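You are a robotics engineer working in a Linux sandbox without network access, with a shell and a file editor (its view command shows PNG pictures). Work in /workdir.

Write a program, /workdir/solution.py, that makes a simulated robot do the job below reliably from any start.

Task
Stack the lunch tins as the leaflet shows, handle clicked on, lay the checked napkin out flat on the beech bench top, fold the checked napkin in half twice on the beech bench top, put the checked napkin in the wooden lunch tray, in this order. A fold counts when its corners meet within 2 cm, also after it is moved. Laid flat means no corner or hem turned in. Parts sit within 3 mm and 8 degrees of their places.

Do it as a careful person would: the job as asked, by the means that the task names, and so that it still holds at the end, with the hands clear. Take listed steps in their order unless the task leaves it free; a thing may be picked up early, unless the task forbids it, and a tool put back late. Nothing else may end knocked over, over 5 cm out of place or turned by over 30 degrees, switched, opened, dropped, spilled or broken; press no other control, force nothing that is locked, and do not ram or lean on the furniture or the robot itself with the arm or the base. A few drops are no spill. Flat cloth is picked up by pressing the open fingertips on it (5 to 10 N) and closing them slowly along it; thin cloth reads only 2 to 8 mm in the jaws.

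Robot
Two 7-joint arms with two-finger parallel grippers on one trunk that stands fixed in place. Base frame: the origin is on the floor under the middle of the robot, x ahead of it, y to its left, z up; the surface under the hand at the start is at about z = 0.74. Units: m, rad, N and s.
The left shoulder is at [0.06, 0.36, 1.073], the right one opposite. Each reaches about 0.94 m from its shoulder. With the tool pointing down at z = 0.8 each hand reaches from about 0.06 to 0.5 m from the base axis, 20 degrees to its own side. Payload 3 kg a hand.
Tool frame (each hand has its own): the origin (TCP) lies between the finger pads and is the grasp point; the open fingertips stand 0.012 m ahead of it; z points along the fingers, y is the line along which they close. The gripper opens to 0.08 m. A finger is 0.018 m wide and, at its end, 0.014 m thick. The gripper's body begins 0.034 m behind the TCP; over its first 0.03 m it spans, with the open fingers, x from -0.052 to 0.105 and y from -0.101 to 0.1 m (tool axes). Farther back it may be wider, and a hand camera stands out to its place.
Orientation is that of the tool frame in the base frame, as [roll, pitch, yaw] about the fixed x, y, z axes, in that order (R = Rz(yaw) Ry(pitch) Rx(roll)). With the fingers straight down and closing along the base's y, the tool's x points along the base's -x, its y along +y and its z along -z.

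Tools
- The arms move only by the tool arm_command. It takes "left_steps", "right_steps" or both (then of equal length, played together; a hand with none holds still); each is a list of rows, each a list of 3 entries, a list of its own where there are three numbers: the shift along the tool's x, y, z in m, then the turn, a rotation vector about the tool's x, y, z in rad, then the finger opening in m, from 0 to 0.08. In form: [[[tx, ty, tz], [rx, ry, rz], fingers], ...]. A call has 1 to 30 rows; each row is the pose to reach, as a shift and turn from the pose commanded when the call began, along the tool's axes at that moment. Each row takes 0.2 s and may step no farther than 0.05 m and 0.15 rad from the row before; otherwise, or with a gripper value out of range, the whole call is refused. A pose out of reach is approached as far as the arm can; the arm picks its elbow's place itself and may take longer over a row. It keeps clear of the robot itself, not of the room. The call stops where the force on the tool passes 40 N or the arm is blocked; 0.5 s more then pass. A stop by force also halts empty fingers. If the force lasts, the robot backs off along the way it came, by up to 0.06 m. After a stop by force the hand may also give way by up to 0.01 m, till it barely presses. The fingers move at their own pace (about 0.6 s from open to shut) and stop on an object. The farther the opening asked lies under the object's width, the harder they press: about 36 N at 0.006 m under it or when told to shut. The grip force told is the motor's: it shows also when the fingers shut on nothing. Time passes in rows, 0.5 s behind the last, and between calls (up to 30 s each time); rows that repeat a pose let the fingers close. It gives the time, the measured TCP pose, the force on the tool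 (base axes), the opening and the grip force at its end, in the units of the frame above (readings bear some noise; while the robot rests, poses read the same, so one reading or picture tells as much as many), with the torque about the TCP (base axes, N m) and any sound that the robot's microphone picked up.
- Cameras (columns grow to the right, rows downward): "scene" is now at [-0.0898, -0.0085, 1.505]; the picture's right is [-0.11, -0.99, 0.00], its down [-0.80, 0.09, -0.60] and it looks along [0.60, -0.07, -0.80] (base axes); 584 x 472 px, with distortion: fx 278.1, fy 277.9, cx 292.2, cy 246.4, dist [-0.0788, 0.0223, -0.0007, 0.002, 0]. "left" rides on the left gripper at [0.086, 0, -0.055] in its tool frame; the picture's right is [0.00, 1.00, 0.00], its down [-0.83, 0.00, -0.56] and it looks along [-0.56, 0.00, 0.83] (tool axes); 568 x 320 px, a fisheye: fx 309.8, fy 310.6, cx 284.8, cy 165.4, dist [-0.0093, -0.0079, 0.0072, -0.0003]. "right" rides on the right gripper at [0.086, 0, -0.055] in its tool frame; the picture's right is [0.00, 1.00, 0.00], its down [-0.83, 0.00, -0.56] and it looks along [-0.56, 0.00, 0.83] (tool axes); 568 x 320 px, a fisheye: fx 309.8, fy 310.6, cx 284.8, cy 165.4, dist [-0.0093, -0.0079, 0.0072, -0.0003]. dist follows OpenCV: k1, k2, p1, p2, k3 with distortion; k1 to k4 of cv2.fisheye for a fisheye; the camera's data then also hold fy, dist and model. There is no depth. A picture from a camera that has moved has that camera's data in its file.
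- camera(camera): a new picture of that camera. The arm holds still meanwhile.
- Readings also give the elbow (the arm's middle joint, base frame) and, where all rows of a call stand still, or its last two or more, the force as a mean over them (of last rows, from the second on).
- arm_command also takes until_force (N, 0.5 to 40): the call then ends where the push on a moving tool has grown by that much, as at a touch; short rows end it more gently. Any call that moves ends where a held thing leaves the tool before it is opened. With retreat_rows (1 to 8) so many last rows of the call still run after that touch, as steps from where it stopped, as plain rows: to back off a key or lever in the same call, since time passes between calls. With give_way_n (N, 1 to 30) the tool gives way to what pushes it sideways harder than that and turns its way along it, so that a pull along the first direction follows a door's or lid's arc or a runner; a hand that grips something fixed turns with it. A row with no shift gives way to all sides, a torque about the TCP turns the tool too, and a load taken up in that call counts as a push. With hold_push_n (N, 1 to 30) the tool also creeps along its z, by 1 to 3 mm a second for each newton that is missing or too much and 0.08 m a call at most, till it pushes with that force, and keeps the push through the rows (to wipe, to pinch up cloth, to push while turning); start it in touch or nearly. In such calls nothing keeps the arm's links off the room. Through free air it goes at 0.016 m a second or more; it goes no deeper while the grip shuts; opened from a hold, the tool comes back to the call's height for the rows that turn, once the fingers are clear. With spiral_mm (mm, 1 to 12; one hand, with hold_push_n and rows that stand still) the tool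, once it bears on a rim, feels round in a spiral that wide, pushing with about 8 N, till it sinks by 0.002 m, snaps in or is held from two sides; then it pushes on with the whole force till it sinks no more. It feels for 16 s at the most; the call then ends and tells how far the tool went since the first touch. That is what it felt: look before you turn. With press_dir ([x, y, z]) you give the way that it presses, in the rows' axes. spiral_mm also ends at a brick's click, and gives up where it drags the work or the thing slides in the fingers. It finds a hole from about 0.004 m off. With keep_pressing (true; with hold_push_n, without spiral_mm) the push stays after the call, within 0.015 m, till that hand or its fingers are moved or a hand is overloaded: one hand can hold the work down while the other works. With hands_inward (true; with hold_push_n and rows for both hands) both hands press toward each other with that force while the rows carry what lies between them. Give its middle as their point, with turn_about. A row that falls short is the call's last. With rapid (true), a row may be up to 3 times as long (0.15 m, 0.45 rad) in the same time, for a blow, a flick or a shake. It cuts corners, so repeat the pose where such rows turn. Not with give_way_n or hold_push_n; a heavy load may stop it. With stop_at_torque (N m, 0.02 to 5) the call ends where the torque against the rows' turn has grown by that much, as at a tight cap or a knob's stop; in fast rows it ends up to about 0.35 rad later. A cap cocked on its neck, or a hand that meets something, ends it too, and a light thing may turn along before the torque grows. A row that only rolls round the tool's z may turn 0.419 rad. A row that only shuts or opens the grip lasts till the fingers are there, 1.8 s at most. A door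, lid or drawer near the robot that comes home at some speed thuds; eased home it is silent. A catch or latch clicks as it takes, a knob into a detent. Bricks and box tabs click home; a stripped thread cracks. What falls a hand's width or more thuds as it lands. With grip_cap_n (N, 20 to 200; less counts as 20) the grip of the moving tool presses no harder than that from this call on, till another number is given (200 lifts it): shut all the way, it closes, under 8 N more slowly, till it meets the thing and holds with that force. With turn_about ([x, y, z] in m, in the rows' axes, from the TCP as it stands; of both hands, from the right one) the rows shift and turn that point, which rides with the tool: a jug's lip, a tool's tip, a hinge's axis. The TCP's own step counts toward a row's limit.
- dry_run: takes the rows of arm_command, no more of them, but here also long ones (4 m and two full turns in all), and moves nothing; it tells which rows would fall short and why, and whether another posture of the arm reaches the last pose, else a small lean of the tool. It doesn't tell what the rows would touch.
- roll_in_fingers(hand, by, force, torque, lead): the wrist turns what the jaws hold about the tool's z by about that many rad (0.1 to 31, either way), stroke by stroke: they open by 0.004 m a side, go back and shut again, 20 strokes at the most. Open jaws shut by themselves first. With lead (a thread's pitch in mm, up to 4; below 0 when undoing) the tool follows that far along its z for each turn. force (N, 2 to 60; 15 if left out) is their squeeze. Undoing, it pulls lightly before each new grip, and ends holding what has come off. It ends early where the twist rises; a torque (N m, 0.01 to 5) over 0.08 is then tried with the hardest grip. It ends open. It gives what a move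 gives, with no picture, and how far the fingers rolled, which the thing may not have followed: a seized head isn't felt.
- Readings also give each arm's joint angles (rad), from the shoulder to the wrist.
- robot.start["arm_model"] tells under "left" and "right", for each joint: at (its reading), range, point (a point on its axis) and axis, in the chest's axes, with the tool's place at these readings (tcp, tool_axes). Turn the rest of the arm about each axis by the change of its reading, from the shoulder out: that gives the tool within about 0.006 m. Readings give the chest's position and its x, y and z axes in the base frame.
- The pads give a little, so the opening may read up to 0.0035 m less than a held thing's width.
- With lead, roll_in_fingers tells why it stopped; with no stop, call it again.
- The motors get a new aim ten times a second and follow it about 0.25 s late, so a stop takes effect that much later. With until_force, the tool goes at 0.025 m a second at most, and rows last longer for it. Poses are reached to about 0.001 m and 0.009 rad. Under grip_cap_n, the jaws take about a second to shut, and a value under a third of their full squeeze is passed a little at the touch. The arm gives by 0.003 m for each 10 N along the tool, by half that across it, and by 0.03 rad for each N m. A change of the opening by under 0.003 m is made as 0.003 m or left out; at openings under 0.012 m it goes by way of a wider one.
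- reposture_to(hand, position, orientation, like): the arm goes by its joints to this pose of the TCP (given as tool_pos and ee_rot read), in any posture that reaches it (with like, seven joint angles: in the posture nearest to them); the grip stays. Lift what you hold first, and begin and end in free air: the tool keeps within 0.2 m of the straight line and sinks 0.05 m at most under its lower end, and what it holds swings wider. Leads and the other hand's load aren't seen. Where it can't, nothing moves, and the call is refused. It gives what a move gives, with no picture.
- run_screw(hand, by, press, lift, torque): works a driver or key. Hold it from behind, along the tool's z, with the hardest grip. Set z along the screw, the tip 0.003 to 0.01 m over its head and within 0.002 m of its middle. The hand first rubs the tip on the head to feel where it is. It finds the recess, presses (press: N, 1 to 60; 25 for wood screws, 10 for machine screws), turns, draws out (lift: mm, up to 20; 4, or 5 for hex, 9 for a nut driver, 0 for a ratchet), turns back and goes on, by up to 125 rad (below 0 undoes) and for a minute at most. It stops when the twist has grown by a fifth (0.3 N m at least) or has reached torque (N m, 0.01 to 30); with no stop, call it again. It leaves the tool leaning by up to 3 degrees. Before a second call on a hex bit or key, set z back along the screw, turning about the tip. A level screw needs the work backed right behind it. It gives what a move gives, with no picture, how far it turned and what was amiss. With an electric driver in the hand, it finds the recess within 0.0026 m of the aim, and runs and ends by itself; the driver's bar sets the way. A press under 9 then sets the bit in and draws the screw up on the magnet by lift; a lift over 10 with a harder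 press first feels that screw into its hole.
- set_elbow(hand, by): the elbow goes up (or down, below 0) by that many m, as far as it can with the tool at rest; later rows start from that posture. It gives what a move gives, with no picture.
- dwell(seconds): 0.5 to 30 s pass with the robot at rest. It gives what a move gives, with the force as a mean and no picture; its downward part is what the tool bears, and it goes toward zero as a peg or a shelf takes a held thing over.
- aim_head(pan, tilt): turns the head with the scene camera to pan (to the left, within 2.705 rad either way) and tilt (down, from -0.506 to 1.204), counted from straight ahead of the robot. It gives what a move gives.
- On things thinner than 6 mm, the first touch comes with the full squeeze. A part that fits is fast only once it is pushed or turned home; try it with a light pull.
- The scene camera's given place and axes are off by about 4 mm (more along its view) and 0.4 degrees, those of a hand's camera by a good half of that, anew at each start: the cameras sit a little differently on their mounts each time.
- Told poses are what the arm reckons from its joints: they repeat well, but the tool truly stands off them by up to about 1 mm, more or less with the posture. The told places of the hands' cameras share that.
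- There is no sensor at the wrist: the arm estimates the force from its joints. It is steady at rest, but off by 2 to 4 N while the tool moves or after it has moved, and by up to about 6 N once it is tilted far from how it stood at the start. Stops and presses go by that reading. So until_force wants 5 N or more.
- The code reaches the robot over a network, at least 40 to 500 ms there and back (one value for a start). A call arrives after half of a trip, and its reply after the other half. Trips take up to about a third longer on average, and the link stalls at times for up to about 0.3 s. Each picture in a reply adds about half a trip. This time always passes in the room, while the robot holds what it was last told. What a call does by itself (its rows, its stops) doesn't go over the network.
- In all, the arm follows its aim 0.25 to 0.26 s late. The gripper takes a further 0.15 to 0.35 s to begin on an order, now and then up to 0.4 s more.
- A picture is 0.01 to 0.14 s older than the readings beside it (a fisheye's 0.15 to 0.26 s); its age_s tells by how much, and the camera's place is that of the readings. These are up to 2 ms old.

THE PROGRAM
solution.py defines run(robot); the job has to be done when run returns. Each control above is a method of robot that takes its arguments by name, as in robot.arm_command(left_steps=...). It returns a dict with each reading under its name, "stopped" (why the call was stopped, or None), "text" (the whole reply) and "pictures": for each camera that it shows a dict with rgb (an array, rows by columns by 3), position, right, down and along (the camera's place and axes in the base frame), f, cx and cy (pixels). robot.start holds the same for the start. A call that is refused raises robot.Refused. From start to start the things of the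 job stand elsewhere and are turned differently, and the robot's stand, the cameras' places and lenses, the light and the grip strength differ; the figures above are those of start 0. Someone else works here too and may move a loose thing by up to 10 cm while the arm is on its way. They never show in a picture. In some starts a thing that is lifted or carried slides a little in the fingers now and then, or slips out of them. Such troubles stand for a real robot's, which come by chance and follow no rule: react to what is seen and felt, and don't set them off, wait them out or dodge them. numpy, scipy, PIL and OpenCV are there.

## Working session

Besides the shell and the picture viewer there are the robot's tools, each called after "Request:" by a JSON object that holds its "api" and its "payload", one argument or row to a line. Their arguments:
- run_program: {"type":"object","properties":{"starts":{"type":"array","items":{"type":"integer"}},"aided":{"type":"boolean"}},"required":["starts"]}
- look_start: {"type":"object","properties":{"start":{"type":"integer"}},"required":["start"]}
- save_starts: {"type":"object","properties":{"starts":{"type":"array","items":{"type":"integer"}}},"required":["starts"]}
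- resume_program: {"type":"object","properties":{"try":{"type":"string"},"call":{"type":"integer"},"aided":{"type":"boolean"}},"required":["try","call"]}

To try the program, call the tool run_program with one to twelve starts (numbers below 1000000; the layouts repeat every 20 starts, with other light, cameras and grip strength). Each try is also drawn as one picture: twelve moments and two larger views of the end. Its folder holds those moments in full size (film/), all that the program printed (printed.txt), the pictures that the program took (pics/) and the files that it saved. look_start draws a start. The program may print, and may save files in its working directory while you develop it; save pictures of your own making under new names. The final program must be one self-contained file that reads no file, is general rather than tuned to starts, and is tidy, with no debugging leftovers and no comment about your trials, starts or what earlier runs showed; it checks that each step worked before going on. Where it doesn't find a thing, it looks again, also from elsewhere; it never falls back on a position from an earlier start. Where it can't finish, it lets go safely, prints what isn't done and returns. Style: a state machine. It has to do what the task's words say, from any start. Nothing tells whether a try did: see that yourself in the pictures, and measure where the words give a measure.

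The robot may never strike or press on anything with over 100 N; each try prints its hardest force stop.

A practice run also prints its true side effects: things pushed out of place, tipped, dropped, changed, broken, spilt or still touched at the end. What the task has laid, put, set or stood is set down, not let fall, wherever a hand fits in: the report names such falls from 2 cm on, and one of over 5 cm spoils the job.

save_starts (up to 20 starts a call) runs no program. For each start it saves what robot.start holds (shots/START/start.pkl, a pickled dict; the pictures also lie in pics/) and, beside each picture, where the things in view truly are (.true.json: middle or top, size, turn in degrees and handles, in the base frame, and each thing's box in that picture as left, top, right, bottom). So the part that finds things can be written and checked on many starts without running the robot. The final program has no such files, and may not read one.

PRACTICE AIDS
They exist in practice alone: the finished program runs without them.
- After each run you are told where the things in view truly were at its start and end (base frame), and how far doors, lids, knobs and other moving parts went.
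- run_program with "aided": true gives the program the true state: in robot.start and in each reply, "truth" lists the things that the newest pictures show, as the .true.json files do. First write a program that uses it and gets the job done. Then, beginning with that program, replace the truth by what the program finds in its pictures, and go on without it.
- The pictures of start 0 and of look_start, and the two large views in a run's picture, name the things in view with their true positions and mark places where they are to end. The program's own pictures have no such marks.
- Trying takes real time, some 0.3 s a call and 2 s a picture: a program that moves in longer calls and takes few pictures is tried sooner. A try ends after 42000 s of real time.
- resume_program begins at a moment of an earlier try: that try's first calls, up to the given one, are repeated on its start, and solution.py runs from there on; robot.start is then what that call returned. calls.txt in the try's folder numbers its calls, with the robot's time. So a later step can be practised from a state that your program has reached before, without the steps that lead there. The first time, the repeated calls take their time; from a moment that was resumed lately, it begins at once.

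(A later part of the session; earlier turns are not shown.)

```bash
cd /workdir/dev; sed -n 280,343p p7_napkin.py; cat p6_clothsee.py
```

```text
        self.arms.follow({hand: [poses[hand] for poses in stations] for hand in HANDS}, leeway=0.03, **options)
        if not all(self.holds(hand) for hand in HANDS):
            raise Trouble("the napkin slipped")

    def lay(self, lay, hands=HANDS):
        """Let the cloth hang, draw it down onto its place, and open the hands."""
        self.hoist(lay)
        self.draw(lay.stations()[1:], ease=3)
        self.release(hands, lay.way)
        self.last_seen = lay.middle

    def spread(self, side, span, twist=0.0):
        """Lay the napkin out from the two neighbouring corners in the hands."""
        angle = np.pi / 2 + np.clip(-0.1 - self.site[1], 0, 0.2)
        self.lay(self.plan_lay([Lay(self.site, angle, side, span, 0.325, extra=0.08, drop=0.014, twists=(0, twist))], NAPKIN))

    # ------------------------------------------------------------ laying it flat

    def suits(self, hand, grip):
        return self.room.ease({hand: grip}) > -0.01 and self.room.clearance(grip) > 0.002 and grip.point[0] > self.room.near + 0.03

    def take_first_corner(self, corners):
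        """The right hand takes one of these corners, or else any part; gives how its yaw differs from the corner's middle line."""
        corners = [k for k in corners if self.suits("right", self.corner_grip("right", k, 0.02, 0.05))]
        folded, self.open_corner = self.open_corner is not None, None
        for corner, upper in product(corners[:2], (folded, True)):
            self.arms.travel({"right": self.corner_grip("right", corner, 0.0, OPEN).shifted(z=0.15)}, self.room)
            corner, close = self.close_look("right", corner)
            grips = [(*self.tip_grip("right", corner, side, upper), side * np.pi / 4)
                     for side in close.sides(corner) if corner.grade > 0.3]
            grips.append((self.corner_grip("right", corner, 0.03, 0.055).pitched(CLOSE_PITCH * upper), None, 0.0))
            grip, inward, twist = next((entry for entry in grips if self.suits("right", entry[0])), (None,) * 3)
            if grip and self.take_one_layer("right", grip, inward):
                return twist
        for yaw in (0.0, 0.8, 1.6):
            grip = Pose(vec(self.look().middle, BENCH_Z + FINGERTIP), yaw, 0.05).pitched(CLOSE_PITCH)
            if self.suits("right", grip) and self.take_one_layer("right", grip, None):
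                return 0.0
        raise Trouble("the napkin was not caught")

    def trail(self, twist, *steps):
        """The right hand carries the hanging napkin through places along and above the trail."""
        path = [Pose(vec(self.trail_start + self.trail_way * along, BENCH_Z + up), bearing(-self.trail_way) + twist, 0.0)
                for along, up in steps]
        self.arms.go("right", *(pose.within_reach("right") for pose in path), leeway=0.05)
        if not self.holds("right"):
            raise Trouble("the napkin slipped")

    def draw_out(self, twist):
        """Let the napkin hang from the right hand and draw it along the bench, so that its far corner comes last."""
        self.arms.go("right", self.arms.pose["right"].shifted(z=0.12), leeway=0.05)
        self.trail(twist, (0.08, 0.45), (0.0, 0.51), (0.07, 0.41), (0.25, 0.35), (0.46, 0.17), (0.53, 0.13))

    def leave_on_trail(self, twist):
        """Set the drawn-out napkin down; gives the corners at its trailing end."""
        self.arms.travel({"left": self.rest}, self.room, leeway=0.2)
        self.trail(twist, (0.42, 0.05))
        self.release(["right"])
        cloth = self.look(self.trail_start + self.trail_way * 0.25, 0.5)
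        end = (cloth.outline @ self.trail_way).min()
        return sorted((k for k in cloth.corners if k.tip @ self.trail_way < end + 0.04), key=lambda k: -k.grade)

    def take_far_end(self, least):
        """The left hand takes the trailing corner if that is far enough from the right one; gives its twist, or None."""


# ---------------------------------------------------------------- seeing the napkin

NAPKIN = 0.352
CHECKS = 24
CHECK = NAPKIN / CHECKS


@dataclass
class Corner:
    """A point of the napkin's outline; match tells how much the checks there look like one of its own corners."""
    tip: np.ndarray
    inward: np.ndarray
    angle: float
    flaw: float
    match: float = 0.0

    @property
    def grade(self):
        """About 1 for a corner of the napkin that lies flat, below 0.5 for other points."""
        return self.match - 0.8 * abs(self.angle - np.pi / 2) - 40 * max(self.flaw - 0.002, 0)

    def hem(self, side):
        """The direction of the hem that leaves the corner to the left (1) or right (-1) of its middle line."""
        return heading(bearing(self.inward) + side * self.angle / 2)


class Cloth:
    """The napkin as it shows in a plan."""

    def __init__(self, plan):
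        self.plan = plan
        redness, yellowness = chroma(cv2.GaussianBlur(plan.rgb, (0, 0), 0.7))
        self.redness = redness
        self.mask = self._segment(redness, yellowness)
        self.area = self.mask.sum() * plan.cell ** 2
        self.middle = plan.xy[self.mask].mean(0) if self.area else None
        contours, _ = cv2.findContours(self.mask.astype(np.uint8), cv2.RETR_EXTERNAL, cv2.CHAIN_APPROX_NONE)
        self.outline = self._evened(plan.place(contours[0][:, 0, ::-1])) if self.area > 4e-4 else np.zeros((0, 2))
        self.cut = plan.at(plan.grown(~np.pad(plan.seen[1:-1, 1:-1], 1), 0.004), self.outline) > 0
        self.corners = self._corners()

    def _segment(self, redness, yellowness):
        plan = self.plan
        tint = redness - 1.2 * yellowness
        wood = np.percentile(tint[plan.seen], 35) if plan.seen.any() else 0
        red = plan.opened(plan.seen & (tint > wood + 0.55) & (redness > 0.4), 0.0018)
        labels, count = ndimage.label(red)
        sizes = np.bincount(labels.ravel()) * plan.cell ** 2
        squares = red & (sizes < 4 * CHECK ** 2)[labels]
        core = largest_patch(plan.closed(squares, 0.016), squares / sizes[labels])
        if len(np.unique(labels[core & squares])) < 6:
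            return np.zeros_like(core)
        core = largest_patch(plan.closed(red & plan.grown(core, 0.03), 0.014), core)
        near = plan.grown(core, 1.7 * CHECK)
        around = plan.seen & plan.grown(near, 0.03) & ~near
        on_red_wood = around.any() and np.median(redness[around]) > np.percentile(redness[core], 10) + 0.2
        paleness = np.minimum(redness, 0.3) * (0.4 if on_red_wood else 1) - 1.2 * yellowness
        white = np.percentile(paleness[core], 25)
        floor = np.percentile(paleness[around], 50) if around.any() else wood
        glare = (plan.rgb[..., 1] > 243) & (redness < 0.06) & ~plan.grown(core, 1.1 * CHECK)
        if on_red_wood:
            blue = plan.rgb[..., 2]
            glare = ~red & (blue < 0.7 * np.median(blue[around]) + 0.3 * np.percentile(blue[core], 80))
        cloth = plan.seen & near & ~glare & (paleness > white - np.clip(0.42 * (white - floor), 0.06, 0.16))
        cloth = plan.opened(ndimage.binary_fill_holes(cloth | core), 0.003)
        return ndimage.binary_fill_holes(largest_patch(plan.closed(cloth, 0.008), core))

    @staticmethod
    def _evened(outline):
        """The outline with a point every 2 mm."""
        ring = np.vstack([outline, outline[:1]])
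        run = np.r_[0, np.cumsum(np.linalg.norm(np.diff(ring, axis=0), axis=1))]
        return np.stack([np.interp(np.arange(0, run[-1], 0.002), run, ring[:, k]) for k in (0, 1)], -1)

    def _corners(self, arm=20):
        """Places where two fairly straight stretches of the outline meet in a point."""
        ring = self.outline
        if len(ring) < 4 * arm:
            return []
        chord = (np.roll(ring, arm, 0) + np.roll(ring, -arm, 0)) / 2
        sharpness = np.linalg.norm(chord - ring, axis=1) * (self.plan.at(self.mask, (chord + ring) / 2) > 0.5)
        peaks = (sharpness == ndimage.maximum_filter1d(sharpness, arm + 1, mode="wrap")) & (sharpness > 0.014)
        found = []
        for i in np.flatnonzero(peaks):
            if self.cut[(i + np.arange(-arm // 2, arm // 2 + 1)) % len(ring)].any():
                continue
            sides = [ring[(i + way * np.arange(5, arm + 5)) % len(ring)] for way in (-1, 1)]
            lines = [fit_line(side) for side in sides]
            ways = [way * np.sign(way @ (middle - ring[i])) for middle, way in lines]
            tip = crossing(*lines)
            flaw = max(np.abs((side - tip) @ across(way)).max() for side, way in zip(sides, ways))
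            if dist(tip, ring[i]) > 0.018:
                tip, flaw = ring[i], flaw + 0.01
            inward = unit(ways[0] + ways[1])
            found.append(Corner(tip, inward, np.arccos(np.clip(ways[0] @ ways[1], -1, 1)), flaw,
                                self._corner_match(tip, inward)))
        return found

    def _likeness(self, points, u, v):
        """Best correlation, over small shifts, of the picture with the checks at check coordinates u and v."""
        shifts = np.array([[x, y] for x in (-1, 0, 1) for y in (-1, 0, 1)]) * 0.003
        seen = np.minimum(self.plan.at(self.redness, points + shifts[:, None]), 0.8)
        stripes = np.array([((u + i) % 2 < 1) * 1.0 + ((v + j) % 2 < 1) for i in (0, 1) for j in (0, 1)])
        seen, checks = [(m - m.mean(1)[:, None]) / (m.std(1)[:, None] + 1e-6) for m in (seen, stripes ** 2)]
        return (checks @ seen.T / len(u)).max(1)

    def _corner_match(self, tip, inward):
        u, v = np.mgrid[0.25:3:0.5, 0.25:3:0.5].reshape(2, -1)
        ways = [heading(bearing(inward) - np.pi / 4 + twist) for twist in (-0.1, 0, 0.1)]
        return max(self._likeness(tip + CHECK * (np.outer(u, w) + np.outer(v, across(w))), u, v).max() for w in ways)

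    def sides(self, corner):
        """A corner's hems, first the one across which the cloth lies flatter."""
        u, v = np.mgrid[0.25:3.5:0.5, 0.25:2:0.5].reshape(2, -1)
        strips = {side: np.outer(u, corner.hem(-side)) + side * np.outer(v, across(corner.hem(-side))) for side in (-1, 1)}
        return sorted(strips, key=lambda side: -self._likeness(corner.tip + CHECK * strips[side], u, v).max())

    def edge_at(self, spot, inward, leeway=0.025):
        """The spot moved along a line onto the outline, or None where the outline does not show there."""
        depth, aside = (self.outline - spot) @ inward, (self.outline - spot) @ across(inward)
        here = (abs(depth) < leeway) & (abs(aside) < 0.012) & ~self.cut
        return spot + inward * np.percentile(depth[here], 20) if here.sum() > 5 else None

    def phase(self, spot, way, breadth=1.75):
        """How far, as an angle, a spot lies along a way behind the beginning of a red stripe; breadth is in checks."""
        t, s = np.mgrid[-1.875:2:0.25, -breadth:breadth:8j].reshape(2, -1)
        seen = self.plan.at(self.redness, spot + CHECK * (np.outer(t, way) + np.outer(s, across(way))))
        return np.angle(1j * seen @ np.exp(-1j * np.pi * t))

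    def halfway(self, a, b):
        """The point between two points of the outline that has as many checks before it as behind it."""
        points = np.linspace(a + unit(b - a) * 2 * CHECK, b - unit(b - a) * 2 * CHECK, 81)
        count = np.unwrap([self.phase(point, unit(b - a)) for point in points])
        if abs((count[-1] - count[0]) / np.pi + 4 - CHECKS) > 1.6:
            return (a + b) / 2
        return points[np.argmin(abs(count - (count[0] + count[-1]) / 2))]

    def bend(self, a, b):
        """How far the outline strays from the straight line between two of its points."""
        i, j = sorted(int(np.argmin(np.linalg.norm(self.outline - p, axis=1))) for p in (a, b))
        stretches = self.outline[i:j + 1], np.vstack([self.outline[j:], self.outline[:i + 1]])
        return np.abs((min(stretches, key=len) - a) @ across(unit(b - a))).max()

    def hems(self):
        """Pairs of the napkin's own corners that have one hem between them, the neatest first."""
        found = []
        for a, b in combinations([k for k in self.corners if k.grade > 0.35], 2):
            way = unit(b.tip - a.tip)
            same_side = (a.inward @ across(way)) * (b.inward @ across(way)) > 0.2
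            if same_side and min(a.inward @ way, -b.inward @ way) > 0.35 and 0.3 < dist(a.tip, b.tip) < 0.37:
                fault = abs(dist(a.tip, b.tip) - NAPKIN) + 0.5 * self.bend(a.tip, b.tip)
                found.append((fault - 0.03 * min(a.grade, b.grade), a, b))
        return [(a, b) for _, a, b in sorted(found, key=lambda entry: entry[0])]

    def quad(self):
        """The corners of the four-sided figure that fits the outline, in order round it, or None."""
        if len(self.outline) < 80 or self.cut.mean() > 0.1:
            return None
        box = cv2.boxPoints(cv2.minAreaRect(self.outline.astype(np.float32))).astype(float)
        lines = []
        for a, b in zip(box, np.roll(box, -1, 0)):
            along = (self.outline - a) @ unit(b - a) / dist(a, b)
            side = self.outline[(abs(along - 0.5) < 0.4) & (abs((self.outline - a) @ across(unit(b - a))) < 0.035)]
            if len(side) < 15:
                return None
            lines.append(fit_line(side))
        return np.array([crossing(lines[k - 1], lines[k]) for k in range(4)])

    def flatness(self, quad, counts=(CHECKS, CHECKS)):
        """How well the worst part of a figure shows so many checks, and how far the outline strays from that figure."""
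        blocks = []
        for i, j in np.mgrid[:counts[0]:4, :counts[1]:4].reshape(2, -1).T:
            u, v = np.mgrid[i + 0.25:i + 4:0.5, j + 0.25:j + 4:0.5].reshape(2, -1)
            s, t = u / counts[0], v / counts[1]
            blocks.append(self._likeness(np.stack([(1 - s) * (1 - t), s * (1 - t), s * t, (1 - s) * t], -1) @ quad, u, v))
        rim = np.vstack([np.linspace(a, b, 60) for a, b in zip(quad, np.roll(quad, -1, 0))])
        return np.min(blocks, 0).max(), np.linalg.norm(rim[:, None] - self.outline, axis=-1).min(1).max()
```

```bash
cd /workdir/dev; cat p1_core.py p2_arms.py
```

```text
"""Stack the lunch tins, then flatten the napkin, fold it twice and put it in the tray."""
from contextlib import suppress
from dataclasses import dataclass, replace
from itertools import combinations, product

import cv2
import numpy as np
from scipy import ndimage, optimize
from scipy.spatial.transform import Rotation

HANDS = ("left", "right")
SIDE = {"left": 1.0, "right": -1.0}
SHOULDER = {hand: np.array([0.06, 0.36 * SIDE[hand], 1.073]) for hand in HANDS}
BENCH_Z = 0.74
FINGERTIP = 0.0125
OPEN = 0.08
CAMERA_AT = np.array([0.086, 0.0, -0.055])
CAMERA_ALONG = np.array([-0.56, 0.0, 0.83]) / np.hypot(0.56, 0.83)
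UP = np.array([0.0, 0.0, 1.0])


class Trouble(Exception):
    """A step did not work."""


# ---------------------------------------------------------------- geometry

def vec(*parts):
    return np.hstack(parts).astype(float)


def unit(v):
    return np.asarray(v, float) / (np.linalg.norm(v) + 1e-12)


def dist(a, b):
    return float(np.linalg.norm(np.subtract(a, b)))


def heading(angle):
    return np.array([np.cos(angle), np.sin(angle)])


def bearing(v):
    return float(np.arctan2(v[1], v[0]))


def across(v):
    return np.array([-v[1], v[0]])


def nearest_angle(angle, wish, period=np.pi):
    """The angle plus whole periods that lies nearest to the wished one."""
    return wish + (angle - wish + period / 2) % period - period / 2


def turn(rotvec):
    return cv2.Rodrigues(np.asarray(rotvec, float))[0]


def fit_line(points):
    """A point on the best straight line through the points, and its direction."""
    middle = points.mean(0)
    return middle, np.linalg.svd(points - middle, full_matrices=False)[2][0]


def crossing(first, second):
    normals = np.array([across(first[1]), across(second[1])])
    return np.linalg.lstsq(normals, [normals[0] @ first[0], normals[1] @ second[0]], rcond=None)[0]


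def best(options, margin, enough=0.02):
    """The first option that has enough margin, else the one with most, and its margin."""
    rated = []
    for option in options:
        rated.append((option, margin(option)))
        if rated[-1][1] >= enough:
            break
    if not rated:
        raise Trouble("there is no way to do it")
    return max(rated, key=lambda entry: entry[1])


@dataclass(frozen=True)
class Pose:
    """A tool pose: fingers down with the camera facing yaw, then leaned by a level rotation vector."""
    point: np.ndarray
    yaw: float
    opening: float = OPEN
    lean: tuple = (0.0, 0.0)

    @property
    def axes(self):
        return turn(vec(self.lean, 0)) @ turn(UP * self.yaw) @ np.diag([-1.0, 1.0, -1.0])

    @property
    def flange(self):
        return self.point - 0.21 * self.axes[:, 2]

    @property
    def lowest(self):
        """The height of the fingertips' lowest corner."""
        return self.point[2] - abs(self.axes[2]) @ (0.009, self.opening / 2 + 0.014, FINGERTIP)

    def but(self, **changes):
        return replace(self, **changes)

    def shifted(self, x=0.0, y=0.0, z=0.0):
        return self.but(point=self.point + (x, y, z))

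    def at_height(self, z):
        return self.but(point=vec(self.point[:2], z))

    def pitched(self, angle):
        """Leaned about the line of the jaws; above 0 the fingertips swing the way the camera faces."""
        return self.but(lean=self.lean - angle * across(heading(self.yaw)))

    def toward(self, goal, share):
        return Pose(self.point + (goal.point - self.point) * share, self.yaw + (goal.yaw - self.yaw) * share,
                    goal.opening, self.lean + np.subtract(goal.lean, self.lean) * share)

    def reach(self, hand):
        """How far the arm, with its elbow up, stays from being too folded or too stretched."""
        fingers, flange = self.axes[:, 2], self.flange - SHOULDER[hand]
        along = flange @ fingers
        span = np.hypot(along, np.linalg.norm(flange - along * fingers) - 0.088)
        return min(span - 0.275, 0.71 - span)

    def within_reach(self, hand, most=0.7, hinge=None):
        """Leaned no more than the arm needs: about a level hinge, or else toward or away from the shoulder."""
        if hinge is None:
            hinge = across(unit((self.point - SHOULDER[hand])[:2]))
        angles = sorted(np.arange(-most, most + 0.01, 0.05), key=abs)
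        leaned = (self.but(lean=self.lean + hinge * angle) for angle in [0.0] + angles)
        return best(leaned, lambda pose: pose.reach(hand), 0.01)[0]


def pair(middle, angle, span, z, opening=0.0, pitch=0.0, twists=(0.0, 0.0)):
    """Poses of both hands on a line that runs from right to left at an angle, cameras outward but for the twists."""
    poses = {}
    for hand, yaw, twist in zip(HANDS, (angle - np.pi, angle), twists):
        pose = Pose(vec(middle + SIDE[hand] * heading(angle) * span / 2, z), yaw, opening).pitched(pitch)
        poses[hand] = pose.but(yaw=yaw + twist)
    return poses


def arm_gap(poses):
    """How far, seen from above, each wrist stays from the other forearm."""
    gaps = []
    for hand, other in (HANDS, HANDS[::-1]):
        arm, wrist = ((poses[h].flange - SHOULDER[other])[:2] for h in (other, hand))
        gaps.append(dist(wrist, unit(arm) * np.clip(wrist @ unit(arm), 0, np.linalg.norm(arm) - 0.088)))
    return min(gaps) - 0.165


def viewpoint(target, distance, yaw, slant=0.0, opening=OPEN):
    """The pose from which the hand's camera looks at a point, slanted forward from straight down."""
    pose = Pose(np.zeros(3), yaw, opening).pitched(slant - np.arctan2(-CAMERA_ALONG[0], CAMERA_ALONG[2]))
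    return pose.but(point=target - pose.axes @ (CAMERA_AT + CAMERA_ALONG * distance))


def easy_yaw(hand, yaw):
    """Of two opposite ways to hold the hand, the one that suits its wrist."""
    return nearest_angle(yaw, -SIDE[hand] * 0.8)


# ---------------------------------------------------------------- pictures

class View:
    """One picture with its camera model."""

    def __init__(self, picture):
        self.rgb = np.asarray(picture["rgb"])
        self.place = np.array(picture["position"], float)
        u, _, vt = np.linalg.svd(np.array([picture[k] for k in ("right", "down", "along")], float))
        self.axes = u @ vt
        self.focal = np.array([picture["f"], picture.get("fy", picture["f"])])
        self.centre = np.array([picture["cx"], picture["cy"]])
        self.lens = np.array(picture["dist"], float)
        self.fisheye = picture["model"] == "fisheye"
        self.clear = np.ones(self.rgb.shape[:2], np.float32)

    def hide(self, points):
        """Leave out the part of the picture that a solid with these outer points covers."""
        cv2.fillConvexPoly(self.clear, cv2.convexHull(np.int32(self.project(points))), 0)

    def hide_fingers(self, point, axes, opening):
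        for side in (-1, 1):
            outline = [[x, side * (opening / 2 + y), z] for x in (-0.013, 0.013)
                       for y, z in ((-0.002, 0.014), (0.017, 0.014), (0.05, -0.03), (0.0, -0.03))]
            self.hide(point + np.array(outline) @ axes.T)

    def project(self, points):
        """Pixels of points in the base frame."""
        q = (np.asarray(points, float) - self.place) @ self.axes.T
        k = self.lens
        if self.fisheye:
            r = np.hypot(q[..., 0], q[..., 1]) + 1e-12
            t = np.arctan2(r, q[..., 2])
            xy = q[..., :2] * (t * np.polyval([*k[::-1], 1], t * t) / r)[..., None]
        else:
            x, y = np.moveaxis(np.clip(q[..., :2] / np.maximum(q[..., 2:], 1e-3), -2, 2), -1, 0)
            r2 = x * x + y * y
            g = np.polyval([k[4], k[1], k[0], 1], r2)
            xy = np.stack([x * g + 2 * k[2] * x * y + k[3] * (r2 + 2 * x * x),
                           y * g + k[2] * (r2 + 2 * y * y) + 2 * k[3] * x * y], -1)
        return xy * self.focal + self.centre

    def sample(self, points, image=None):
        """The picture's values at a two-dimensional array of points."""
        uv = self.project(points).astype(np.float32)
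        return cv2.remap(self.rgb if image is None else image, uv[..., 0], uv[..., 1], cv2.INTER_LINEAR)


class Plan:
    """A picture redrawn as a map of one level plane; rows run along x, columns along y."""

    def __init__(self, view, middle, half, z, cell):
        steps = np.arange(-round(half / cell), round(half / cell) + 1) * cell
        self.origin, self.cell, self.z = np.asarray(middle[:2]) + steps[0], cell, z
        self.xy = np.stack(np.meshgrid(middle[0] + steps, middle[1] + steps, indexing="ij"), -1)
        points = np.dstack([self.xy, np.full(self.xy.shape[:2], z)])
        self.rgb = view.sample(points).astype(np.float32)
        self.seen = view.sample(points, view.clear) > 0.99

    def place(self, index):
        return self.origin + np.asarray(index, float) * self.cell

    def at(self, image, xy):
        """Values of a map-sized image at places."""
        index = np.moveaxis((np.asarray(xy) - self.origin) / self.cell, -1, 0)
        return ndimage.map_coordinates(image.astype(np.float32), index, order=1)

    def grown(self, mask, by):
        """The mask grown by a distance, or shrunk where that is below 0."""
        if by < 0:
            return ~self.grown(~mask, -by)
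        return cv2.distanceTransform((~mask).astype(np.uint8), cv2.DIST_L2, 5) * self.cell <= by

    def closed(self, mask, by):
        return self.grown(self.grown(mask, by), -by)

    def opened(self, mask, by):
        return self.grown(self.grown(mask, -by), by)


def chroma(rgb):
    """How much redder than green and how much greener than blue the colours are, as logarithms."""
    r, g, b = np.moveaxis(np.log(rgb + 6.0), -1, 0)
    return r - g, g - b


def largest_patch(mask, weight=None):
    labels, count = ndimage.label(mask)
    if not count:
        return mask
    sizes = ndimage.sum(mask if weight is None else weight, labels, range(1, count + 1))
    return labels == 1 + int(np.argmax(sizes))


# ---------------------------------------------------------------- the arms

GIVE = 0.0005


class Arms:
    """Moves the hands through poses and keeps track of what they were last told."""

    def __init__(self, robot):
        self.robot = robot
        self.reading = robot.start
        self.heard = ""
        self.pressed = set()
        self.pose = {h: Pose(np.zeros(3), -SIDE[h] * 1.2, min(max(self.width(h), 0.0), OPEN)) for h in HANDS}
        self.pose = {h: self.measured(h) for h in HANDS}

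    def width(self, hand):
        return self.reading[hand + "_gripper_width"]

    def force(self, hand):
        return np.array(self.reading[hand + "_wrist_force"])

    def measured(self, hand):
        axes = Rotation.from_euler("xyz", self.reading[hand + "_ee_rot"]).as_matrix()
        lean = unit(np.cross(-UP, axes[:, 2])) * np.arccos(np.clip(-axes[2, 2], -1, 1))
        yaw = nearest_angle(bearing(-(turn(-lean) @ axes)[:, 0]), self.pose[hand].yaw, 2 * np.pi)
        return Pose(np.array(self.reading[hand + "_tool_pos"], float), yaw, self.pose[hand].opening, lean[:2])

    def play(self, rows, **options):
        """Send poses of 0.2 s each; returns why the robot stopped early, or None."""
        for first in range(0, len(next(iter(rows.values()))), 30):
            steps = {}
            for hand, poses in rows.items():
                origin, back = self.pose[hand].point, self.pose[hand].axes.T
                steps[hand + "_steps"] = [
                    [(back @ (p.point - origin)).tolist(), Rotation.from_matrix(back @ p.axes).as_rotvec().tolist(),
                     float(p.opening)] for p in poses[first:first + 30]]
            self.reading = self.robot.arm_command(**steps, **options)
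            self.heard += self.reading["text"].partition("heard:")[2]
            stopped = self.reading["stopped"]
            for hand, poses in rows.items():
                self.keep_track(hand, poses[first:first + 30][-1], stopped, "hold_push_n" in options)
            if stopped:
                return stopped
        return None

    def keep_track(self, hand, goal, stopped, pressing):
        """A press leaves the commanded pose deeper than the hand; it is estimated, and measured once the hand is free."""
        risen = goal.point[2] - self.pose[hand].point[2]
        self.pose[hand] = goal
        measured, fingers = self.measured(hand), goal.axes[:, 2]
        if stopped:
            self.pose[hand] = measured
        elif pressing:
            depth = (measured.point - goal.point - GIVE * self.force(hand)) @ fingers
            self.pose[hand] = goal.shifted(*depth * fingers)
        elif hand in self.pressed and risen > 0.02:
            self.pose[hand] = goal.but(point=measured.point)
            self.pressed.remove(hand)
        if pressing:
            self.pressed.add(hand)

    def rows(self, routes, speed):
        """Cut routes with equal numbers of waypoints into rows that the hands play together."""
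        rows = {hand: [] for hand in routes}
        last = {hand: self.pose[hand] for hand in routes}
        for goals in zip(*routes.values()):
            goals = dict(zip(routes, goals))
            need = max(max(dist(last[h].point, g.point) / (0.2 * speed),
                           (abs(g.yaw - last[h].yaw) + dist(g.lean, last[h].lean)) / 0.14) for h, g in goals.items())
            count = max(int(np.ceil(need - 1e-6)), 1)
            for hand, goal in goals.items():
                rows[hand] += [last[hand].toward(goal, (k + 1) / count) for k in range(count)]
            last = goals
        return rows

    def follow(self, routes, speed=0.24, ease=0, leeway=0.02, **options):
        """Move hands along waypoints, the last stretch in at least ease rows; any stop on the way is trouble."""
        routes = {hand: list(route) for hand, route in routes.items()}
        for hand, route in routes.items():
            before = ([self.pose[hand]] + route)[-2]
            route[-1:-1] = [before.toward(route[-1], k / ease) for k in range(1, ease)]
        for _ in range(2):
            stopped = self.play(self.rows(routes, speed), **options)
            if stopped:
                raise Trouble(stopped)
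            short = {hand: dist(self.measured(hand).point, self.pose[hand].point) for hand in routes}
            self.pose.update({hand: self.measured(hand) for hand in routes if short[hand] > 0.02})
            if max(short.values()) <= leeway:
                return
            log('  short', short, [l[:150] for l in self.reading['text'].split('\n') if 'reach' in l or 'short' in l])
            if max(short.values()) > 0.08:
                break
            routes = {hand: route[-1:] for hand, route in routes.items()}
        raise Trouble("a hand fell short")

    def go(self, hand, *route, **options):
        self.follow({hand: route}, **options)

    def unwind(self, hand):
        """High in free air: undo the twist that builds up in the upper arm as the hand goes to and fro."""
        joints = self.reading[hand + "_joint angles"]
        if abs(joints[2]) > 0.55:
            pose = self.pose[hand]
            with suppress(self.robot.Refused):
                self.reading = self.robot.reposture_to(
                    hand=hand, position=pose.point.tolist(), orientation=Rotation.from_matrix(pose.axes).as_euler("xyz").tolist(),
                    like=[0.0, 0.0, 0.0, joints[3], 0.0, joints[5], joints[6]])
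                self.keep_track(hand, pose, self.reading["stopped"], False)
            log('  unwind', hand, np.round(joints, 1), np.round(self.reading[hand + "_joint angles"], 1), dist(pose.point, self.measured(hand).point), self.reading["t"])

    def look(self, camera):
        view = View(self.robot.camera(camera=camera)["pictures"][camera])
        if camera in HANDS:
            pose = self.measured(camera)
            view.hide_fingers(pose.point, pose.axes, self.width(camera))
        return view

    def travel(self, goals, room, **options):
        """Up, across and down to poses, high enough to pass over whatever stands in the way."""
        if all(dist(self.pose[hand].point, goal.point) < 0.1 for hand, goal in goals.items()):
            return self.follow({hand: [goal] for hand, goal in goals.items()}, **options)
        for height in (0.85, 0.98, 1.1):
            routes = {}
            for hand, goal in goals.items():
                ends = self.pose[hand], goal
                routes[hand] = [p.at_height(max(p.point[2], height)).within_reach(hand) for p in ends] + [goal]
            if all(room.clearance(a.toward(b, share)) > 0.025
                   for a, b, _ in routes.values() for share in np.linspace(0.1, 0.9, 9)):
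                break
        self.follow(routes, **options)
```

```bash
cd /workdir/dev; cat p9_job.py p8_tray.py dbg.py x_34.py x_57.py x_54.py lg.sh f2.sh t_strip2.py t_raw.py t_crop.py
```

```text
# ---------------------------------------------------------------- the job

class Job:
    """The state machine: each state is a method that does one step, checks it, and names the next state."""

    TRIES = {"look_round": 4, "stack_tins": 24, "flatten": 12}
    CLOTH_STEPS = "flatten", "fold_once", "fold_twice", "fill_tray", "check"
    TASKS = ("the tins are not stacked with the handle clicked on", "the napkin is not laid out flat",
             "the napkin is not folded twice", "the napkin is not in the tray", "the tray is not back in its place")

    def __init__(self, robot):
        self.robot, self.arms = robot, Arms(robot)
        self.room = self.tins = self.tray = self.napkin = self.cloth = None
        self.visits = {}
        self.done = 0

    def look_round(self):
        self.robot.aim_head(pan=(0.0, -0.15, 0.15, 0.0)[self.visits["look_round"] - 1], tilt=0.9)
        step_aside(self.arms)
        self.room = find_room(self.arms.look("scene"))
        if not self.room:
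            return "look_round"
        self.tins, self.tray = Tins(self.arms, self.room), Tray(self.arms, self.room)
        return "stack_tins"

    def stack_tins(self):
        self.tins.survey()
        if PARTS[self.tins.top] is not GRIP:
            self.tins.add()
            return "stack_tins"
        self.done = 1
        self.napkin = Napkin(self.arms, self.room)
        return "park_tray"

    def park_tray(self):
        self.arms.travel({"left": self.napkin.rest}, self.room, leeway=0.2)
        self.tray.locate()
        if self.tray.home is None or not self.tray.stands_at(self.tray.parking):
            self.tray.slide(self.tray.parking)
        return "flatten"

    def flatten(self):
        self.done = 1
        self.cloth = self.napkin.flatten()
        self.done = 2
        return "fold_once"

    def fold_once(self):
        self.cloth = self.napkin.fold_once(self.cloth)
        return "fold_twice"

    def fold_twice(self):
        self.napkin.fold_twice(self.cloth)
        self.done = 3
        return "fetch_tray"

    def fetch_tray(self):
        self.tray.slide(self.napkin.berth)
        return "fill_tray"

    def fill_tray(self):
        self.napkin.put_in_tray()
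        self.done = 4
        return "return_tray"

    def return_tray(self):
        self.tray.slide(self.tray.home)
        self.tray.locate()
        return "check" if self.tray.stands_at(self.tray.home) else "return_tray"

    def check(self):
        self.napkin.check_in_tray()
        self.done = 5
        return "finish"

    def recover(self, state):
        """Free the hands after a step that did not work."""
        if state == "stack_tins" and self.tins.carrying:
            self.tins.set_down()
        if state in self.CLOTH_STEPS:
            self.napkin.let_go()

    def finish(self):
        if self.tray and self.tray.home and not self.tray.stands_at(self.tray.home):
            step_aside(self.arms)
            self.tray.slide(self.tray.home)
        step_aside(self.arms)

    def attempt(self, action, *arguments):
        """Do something again till nothing stops it, three times at the most."""
        for _ in range(3):
            with suppress(Trouble, self.robot.Refused):
                return action(*arguments)

    def run(self):
        state = "look_round"
        while state != "finish":
            self.visits[state] = self.visits.get(state, 0) + 1
            if self.visits[state] > self.TRIES.get(state, 14):
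                break
            try:
                log('##', state, self.arms.reading["t"])
                state = getattr(self, state)()
            except (Trouble, self.robot.Refused) as trouble:
                print(f"{state}: {str(trouble)[:70]}")
                log('TROUBLE', str(trouble)[:100], [l[:150] for l in self.arms.reading['text'].split('\n') if 'reach' in l])
                self.attempt(self.recover, state)
                if state in self.CLOTH_STEPS:
                    state = "park_tray"
        self.attempt(self.finish)
        print("done" if self.done == len(self.TASKS) else "not done: " + "; ".join(self.TASKS[self.done:]))


def run(robot):
    Job(robot).run()


# ---------------------------------------------------------------- moving the tray

ASIDE = {hand: Pose(vec(0.45, 0.5 * SIDE[hand], 1.15), -0.5 * SIDE[hand]) for hand in HANDS}


def step_aside(arms):
    """Both hands up and out of the head's view."""
    arms.follow({hand: [arms.pose[hand].at_height(max(arms.pose[hand].point[2], 1.0)), ASIDE[hand]] for hand in HANDS}, leeway=1)


class Tray:
    """Slides the tray over the bench with the right hand on its far wall."""

    def __init__(self, arms, room):
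        self.arms, self.room = arms, room
        self.home = None
        self.parking = Square(vec(room.near + 0.185, room.right + 0.14), 0.0, TRAY_HALF)

    def locate(self):
        room = self.room
        for distance in (0.4, 0.48, 0.4):
            view = viewpoint(vec(room.tray.centre + (0.015, 0), BENCH_Z), distance, 0.0, 0.13).within_reach("right")
            self.arms.travel({"right": view}, room, leeway=0.2)
            tray = find_tray(self.arms.look("right"), room.tray.centre, 0.13)
            if tray:
                room.tray = tray
                return
            step_aside(self.arms)
            room.tray = (find_room(self.arms.look("scene")) or room).tray
        raise Trouble("the tray is not to be seen")

    @staticmethod
    def grip(tray, opening, up=0.0):
        return Pose(vec(tray.centre + heading(tray.yaw) * 0.1225, TRAY_TOP + 0.002 + up), tray.yaw + np.pi / 2, opening)

    def take(self):
        arms = self.arms
        for _ in range(3):
            self.locate()
            tray = self.room.tray
            arms.travel({"right": self.grip(tray, 0.03, 0.08)}, self.room)
            arms.go("right", self.grip(tray, 0.03, 0.018))
            if not arms.play(arms.rows({"right": [self.grip(tray, 0.03)]}, 0.05), until_force=9):
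                arms.play({"right": [self.grip(tray, 0.0)]}, grip_cap_n=40)
                if 0.0025 < arms.width("right") < 0.012:
                    self.home = self.home or tray
                    return
            self.let_go()
        raise Trouble("the tray was not caught")

    def let_go(self):
        pose = self.arms.measured("right").but(opening=0.02)
        self.arms.go("right", pose, pose, pose, pose.shifted(z=0.08), leeway=1)

    def slide(self, goal):
        """Along the bench's near side, round the things farther back."""
        self.take()
        start = self.room.tray
        nearer, farther = sorted((start, goal), key=lambda tray: tray.centre[0])
        corner = replace(farther, centre=vec(nearer.centre[0], farther.centre[1]))
        try:
            self.arms.go("right", self.grip(corner, 0.0), self.grip(goal, 0.0), speed=0.15)
            if self.arms.width("right") < 0.0025:
                raise Trouble("the tray slipped")
            self.room.tray = goal
        finally:
            self.let_go()

    def stands_at(self, place):
        tray = self.room.tray
        return dist(tray.centre, place.centre) < 0.025 and abs(nearest_angle(tray.yaw - place.yaw, 0, np.pi / 2)) < 0.15


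# ---- development only
import os, pickle
START=int(os.getcwd().split('start')[-1].split('_')[0]) if 'start' in os.getcwd().split('/')[-1] else 0
def log(*a):
    with open('log.txt','a') as f: print(*[np.round(x,4).tolist() if isinstance(x,(np.ndarray,float)) else x for x in a],file=f)
LIMIT=[1e9]
class Quit(Exception): pass
class Spy:
    def __init__(s,robot):
        s.r=robot; s.start=robot.start; s.Refused=robot.Refused; s.last=robot.start; s.n=0; s.truth={t['name']:t for t in robot.start.get('truth',[])}; s.calls=0; s.cloth=0
    def __getattr__(s,name):
        def call(**k):
            if s.last.get('t',0)>LIMIT[0]: print('time limit'); raise Quit()
            r=getattr(s.r,name)(**k); s.calls+=1
            if 'hold_push_n' in k and s.cloth: log('   [%d t=%.0f] press'%(s.calls,r['t']),[(h[0],round(r[h+'_gripper_width']*1000,1),round(r[h+'_tool_pos'][2]*1000-740,1),round(r[h+'_wrist_force'][2])) for h in HANDS if h+'_steps' in k])
            if 't' in r: s.last=r
            if r.get('stopped'): log('   [%d t=%.1f] %s'%(s.calls,s.last['t'],r['stopped'][:90]))
            if name=='camera':
                import inspect
                fn=[f.function for f in inspect.stack()[1:6] if not f.function.startswith(('look','<','view','glance'))][0]
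                for t in r.get('truth',[]): s.truth[t['name']]=t
                d=dict(r); d['readings']={a:b for a,b in s.last.items() if a not in('pictures','truth')}
                pickle.dump(d,open('%03d_%s.pkl'%(s.calls,fn),'wb'))
                t=next((t for t in r.get('truth',[]) if 'napkin' in t['name']),None)
                if t and s.cloth:
                    c=np.array(t['own_corners']); 
                    line='%s open %.2f top %.3f'%(fn,t['lies_open'],t['top_z'])+' '+str(np.int32(c*1000-[0,0,741]).tolist()).replace(' ','')
                    d=sorted(dist(a,b) for a,b in combinations(c,2))
                    if t['lies_open']<0.56: line+=' S%d'%(d[-1]*1000) if d[-1]<0.12 else ' P%d,%d'%(d[0]*1000,d[1]*1000)
                    if line!=getattr(s,'line',0): log('   [%d t=%.1f] '%(s.calls,s.last['t'])+line)
                    s.line=line
            return r
        return call
class TNapkin(Napkin):
    def hoist(s,lay):
        super().hoist(lay)
        if lay.length<0.2: s.hung()
    def hung(s): s.arms.look('scene')
Napkin0=Napkin; Napkin=TNapkin
class TJob(Job):
    def park_tray(s):
        s.robot.cloth=1; return super().park_tray()
def run(robot):
    LIMIT[0]=540
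    try: TJob(Spy(robot)).run()
    except Quit: pass
class XNapkin(TNapkin):
    def lift_off(s,hands):
        ok=super().lift_off(hands)
        if len(hands)==2: log('  lifted',[round(s.arms.width(h)*1000,1) for h in hands])
        if len(hands)==2 and s.span()<0.2: s.spy()
        return ok
    def spy(s): s.arms.look('left')
Napkin=XNapkin
class XJob(TJob):
    def park_tray(s):
        if not s.robot.cloth: LIMIT[0]=s.arms.reading['t']+CLOTH_TIME
        return super().park_tray()
CLOTH_TIME=420
def run(robot):
    LIMIT[0]=480
    try: XJob(Spy(robot)).run()
    except Quit: pass
class XNapkin(TNapkin):
    def openings(s,wide):
        if START%2 and wide<0.047: return wide*vec(.8,.6,.4,.2,0,0,0,0,0)
        return super().openings(wide)
    def lift_off(s,hands):
        close=len(hands)==2 and s.span()<0.2 and s.quad is not None and s.arms.robot.stage=='fill_tray'
        if close: s.tucked()
        ok=super().lift_off(hands)
        if len(hands)==2: log('  lifted',[round(s.arms.width(h)*1000,1) for h in hands])
        if close: s.tucked()
        return ok
    def tucked(s): s.arms.look('right')
    def spy(s,hand):
        s.n=getattr(s,'n',0)+1
        if s.n%3==0: s.arms.look(hand)
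    def folded(s,length,width):
        try: return super().folded(length,width)
        except Trouble:
            cloth=s.look(distance=0.22+0.75*length); quad=cloth.quad()
            if quad is None or abs(cloth.area/(length*width)-1)>0.15: raise
            if dist(quad[0],quad[1])<dist(quad[1],quad[2]): quad=np.roll(quad,1,0)
            s.quad=quad; log('GO ON'); return cloth
Napkin=XNapkin
class XJob(TJob):
    def stack_tins(s):
        c=s.robot.truth['green lunch carrier']; b=upright(c['centre'][:2],.752,np.radians(c['yaw']))
        s.room.posts=np.vstack([s.room.posts]+[vec(e[:2],.008,.914) for e in b.place(RODS)]+[vec(b.point[:2],.048,.917)])
        s.napkin=Napkin(s.arms,s.room); s.robot.stage=''
        return 'park_tray'
    def fill_tray(s):
        s.robot.stage='fill_tray'; super().fill_tray(); raise Quit()
    def recover(s,state):
        if state in ('fold_twice','fill_tray','check'): raise Quit()
        super().recover(state)
def run(robot):
    LIMIT[0]=380
    try: XJob(Spy(robot)).run()
    except Quit: pass
#!/bin/bash
r=$1; shift
for s in "$@"; do echo "== $s"; cat /workdir/runs/${r}_start$s/log.txt | grep -v -E "${SKIP:-refine|strips|apex ease}" | sed -e 's/^ *//' -e 's/ t=\([0-9]*\)\.[0-9]\]/ \1]/' -e "s/[()']//g" -e 's/, /,/g' -e 's/ top 0\./ ^/' | cut -c1-${W:-150}; done
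#!/bin/bash
# f2.sh RUN starts: compact log from fold_once on
r=$1; shift
for s in "$@"; do W=170 ./lg.sh $r $s | awk '/^==/{print} /## fold_once/{f=1} f' | grep -v -E "^(plan|tray|border|## (park|fetch))|locate|on_border|close_look" | sed -e 's/ open 0\.[0-9]*//' -e 's/\^[0-9]* //' ; done
from tl import *
ims=[]
for f in sys.argv[3:]:
    v,r=load(f); t=truth(r,'napkin'); c=np.array(t['own_corners'])
    P=Plan(v,t['centre'],0.235,0.742,0.47/float(sys.argv[2])); C=Cloth(Plan(v,t['centre'],0.3,0.742,0.0013)); im,px=canvas(P); q=C.quad()
    if q is not None: cv2.polylines(im,[px(q)],True,(255,0,0))
    for p in c: cv2.circle(im,px(v.place+(p-v.place)*(.742-v.place[2])/(p[2]-v.place[2])),3,(0,255,0),-1 if p[2]<.745 else 1)
    cv2.putText(im,f.split('start')[-1][:-4],(3,12),0,.45,(255,0,0)); ims.append(im)
sheet(ims,int(sys.argv[1]))
from tl import *
# usage: t_raw.py cols scale files(pkl)
ims=[]
for f in sys.argv[3:]:
    v,r=load(f); im=v.rgb[::-1,::-1,::-1] if v.fisheye else v.rgb[...,::-1]
    im=cv2.resize(im,None,fx=float(sys.argv[2]),fy=float(sys.argv[2]),interpolation=cv2.INTER_CUBIC); cv2.putText(im,f.split('start')[-1][:-4],(3,14),0,.5,(0,255,0)); ims.append(im)
sheet(ims,int(sys.argv[1]))
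from tl import *
# usage: t_crop.py cols scale x0 x1 y0 y1 files(pkl): crops of upright hand pictures
ims=[]; x0,x1,y0,y1=map(int,sys.argv[3:7])
for f in sys.argv[7:]:
    v,r=load(f); im=(v.rgb[::-1,::-1,::-1] if v.fisheye else v.rgb[...,::-1])[y0:y1,x0:x1]
    im=cv2.resize(im,None,fx=float(sys.argv[2]),fy=float(sys.argv[2]),interpolation=cv2.INTER_CUBIC); cv2.putText(im,f.split('start')[-1][:-4],(3,14),0,.5,(0,255,0)); ims.append(im)
sheet(ims,int(sys.argv[1]))
```

```bash
cd /workdir/dev; R=../runs/057_start; python3 t_strip2.py 4 390 ${R}143/116_flatten.pkl ${R}144/180_flatten.pkl ${R}148/111_flatten.pkl ${R}148/183_flatten.pkl ${R}143/131_folded.pkl ${R}144/195_folded.pkl ${R}148/126_folded.pkl ${R}148/199_folded.pkl; W=190 ./lg.sh 057 148 | sed -n '/## flatten/,$p' | head -70
```

```text
## flatten 162.2
[78 167] flatten open 0.20 ^825 [[624,-149,0],[577,-256,0],[651,-135,45],[516,6,27]] P54,116
flat? 0.2002 0 0.352 0
[80 171] close_look open 0.20 ^825 [[624,-149,0],[577,-256,0],[651,-135,45],[516,6,27]] P54,116
[84 t=182] press [r,1.8,13.5,8]
[89 193] take_far_end open 0.34 ^870 [[627,-382,0],[643,-536,117],[550,-467,0],[464,-169,23]] P114,164
span 0.3956 0.7437 0.7854
[93 t=204] press [l,1.8,13.0,7]
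plan [0.554,-0.216] 80.0 -1 0.0232
[100 219] take_apex open 0.48 ^786 [[545,-258,0],[625,-424,30],[426,-189,0],[702,-32,45]] P137,186
[104 t=229] press [l,1.8,13.1,8]
plan [0.548,-0.216] 96.6463 1 0.0204
[111 245] flatten open 0.98 ^755 [[753,-383,2],[413,-409,0],[369,-79,6],[716,-34,4]]
flat? 0.9881 0.9672 0.0077 4
## fold_once 245.5
plan [0.568,-0.216] 140.0 1 0.0209
[113 250] on_border open 0.98 ^755 [[753,-383,2],[413,-409,0],[369,-79,6],[716,-34,4]]
border [-3,0,-2,6]
[118 t=261] press [l,2.0,13.3,9,r,2.0,13.5,10]
lifted [2.0,2.0]
[121 265] hung open 0.11 ^923 [[852,-157,26],[816,-165,18],[557,50,8],[575,63,7]] P22,37
[126 279] folded open 0.50 ^757 [[753,-279,11],[741,-263,12],[492,-29,0],[499,-33,14]] P16,20
folded [1,-9,4,3] 0.989 0.1892 0.0139
TROUBLE the fold is not neat []
## park_tray 288.0
[131 292] locate open 0.50 ^757 [[753,-279,11],[741,-263,12],[492,-29,0],[499,-33,14]] P16,20
tray [0.5164,-0.5967,0.7615] -0.2814 0.5574
## flatten 292.5
[133 296] flatten open 0.50 ^757 [[753,-279,11],[741,-263,12],[492,-29,0],[499,-33,14]] P16,20
flat? 0.4942 0 0.352 2
[135 300] close_look open 0.50 ^757 [[753,-279,11],[741,-263,12],[492,-29,0],[499,-33,14]] P16,20
[139 t=312] press [r,2.0,15.6,7]
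[144 324] take_far_end open 0.37 ^872 [[659,-556,127],[557,-389,-1],[495,-158,0],[650,-335,2]] P107,233
span 0.3915 0.8532 -0.7854
[148 t=336] press [l,2.2,13.1,8]
plan [0.554,-0.216] 80.0 -1 0.0232
[155 351] take_apex open 0.47 ^785 [[626,-452,23],[421,-221,0],[693,-21,20],[602,-217,0]] P181,217
[159 t=361] press [l,1.8,13.4,8]
plan [0.548,-0.216] 96.6463 1 0.0204
[166 378] flatten open 0.93 ^761 [[396,-416,15],[357,-80,0],[703,-49,0],[715,-394,5]]
flat? 0.9418 0 0.352 4
[168 384] close_look open 0.93 ^761 [[396,-416,15],[357,-80,0],[703,-49,0],[715,-394,5]]
[173 t=393] press [r,2.0,14.6,6]
[176 t=400] press [l,2.0,13.1,8]
lifted [2.0,2.0]
plan [0.548,-0.236] 96.6463 1.0 0.0214
[183 419] flatten open 0.99 ^754 [[740,-392,9],[400,-426,0],[364,-87,0],[698,-44,7]]
flat? 0.9965 0.9494 0.0127 4
## fold_once 419.0
[185 424] on_border open 0.99 ^754 [[740,-392,9],[400,-426,0],[364,-87,0],[698,-44,7]]
border [-4,-1,1,8]
[190 t=434] press [l,2.0,13.0,11,r,2.2,13.4,8]
lifted [2.0,2.2]
[193 438] hung open 0.12 ^923 [[841,-173,25],[810,-174,22],[562,55,11],[581,61,8]] P20,31
unwind left [1.0,-0.5,-0.6,2.4,-0.3,1.2,0.1] [0.4,-0.4,-0.1,2.4,-0.0,1.1,-0.2] 0.0002 452.4
[199 452] folded open 0.51 ^756 [[761,-258,0],[708,-247,-1],[485,-31,7],[495,-32,8]] P10,54
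folded [8,-4,0,4] 1.008 0.7169 0.0123
TROUBLE the fold is not neat []
## park_tray 461.6
[204 465] locate open 0.51 ^756 [[761,-258,0],[708,-247,-1],[485,-31,7],[495,-32,8]] P10,54
tray [0.5159,-0.5979,0.7613] -0.178 0.5862
## flatten 465.2
[206 469] flatten open 0.51 ^756 [[761,-258,0],[708,-247,-1],[485,-31,7],[495,-32,8]] P10,54
flat? 0.503 0 0.352 2
[208 472] close_look open 0.51 ^756 [[761,-258,0],[708,-247,-1],[485,-31,7],[495,-32,8]] P10,54
[212 t=484] press [r,3.7,15.6,6]
[217 496] take_far_end open 0.23 ^876 [[651,-569,110],[653,-507,101],[594,-355,13],[652,-351,4]] P58,62
span 0.3018 0.9452 0.7854
[223 508] leave_on_trail open 0.20 ^800 [[627,-468,47],[624,-411,26],[595,-355,12],[653,-350,3]] P58,60
[225 513] close_look open 0.20 ^800 [[627,-468,47],[624,-411,26],[595,-355,12],[653,-350,3]] P58,60
```

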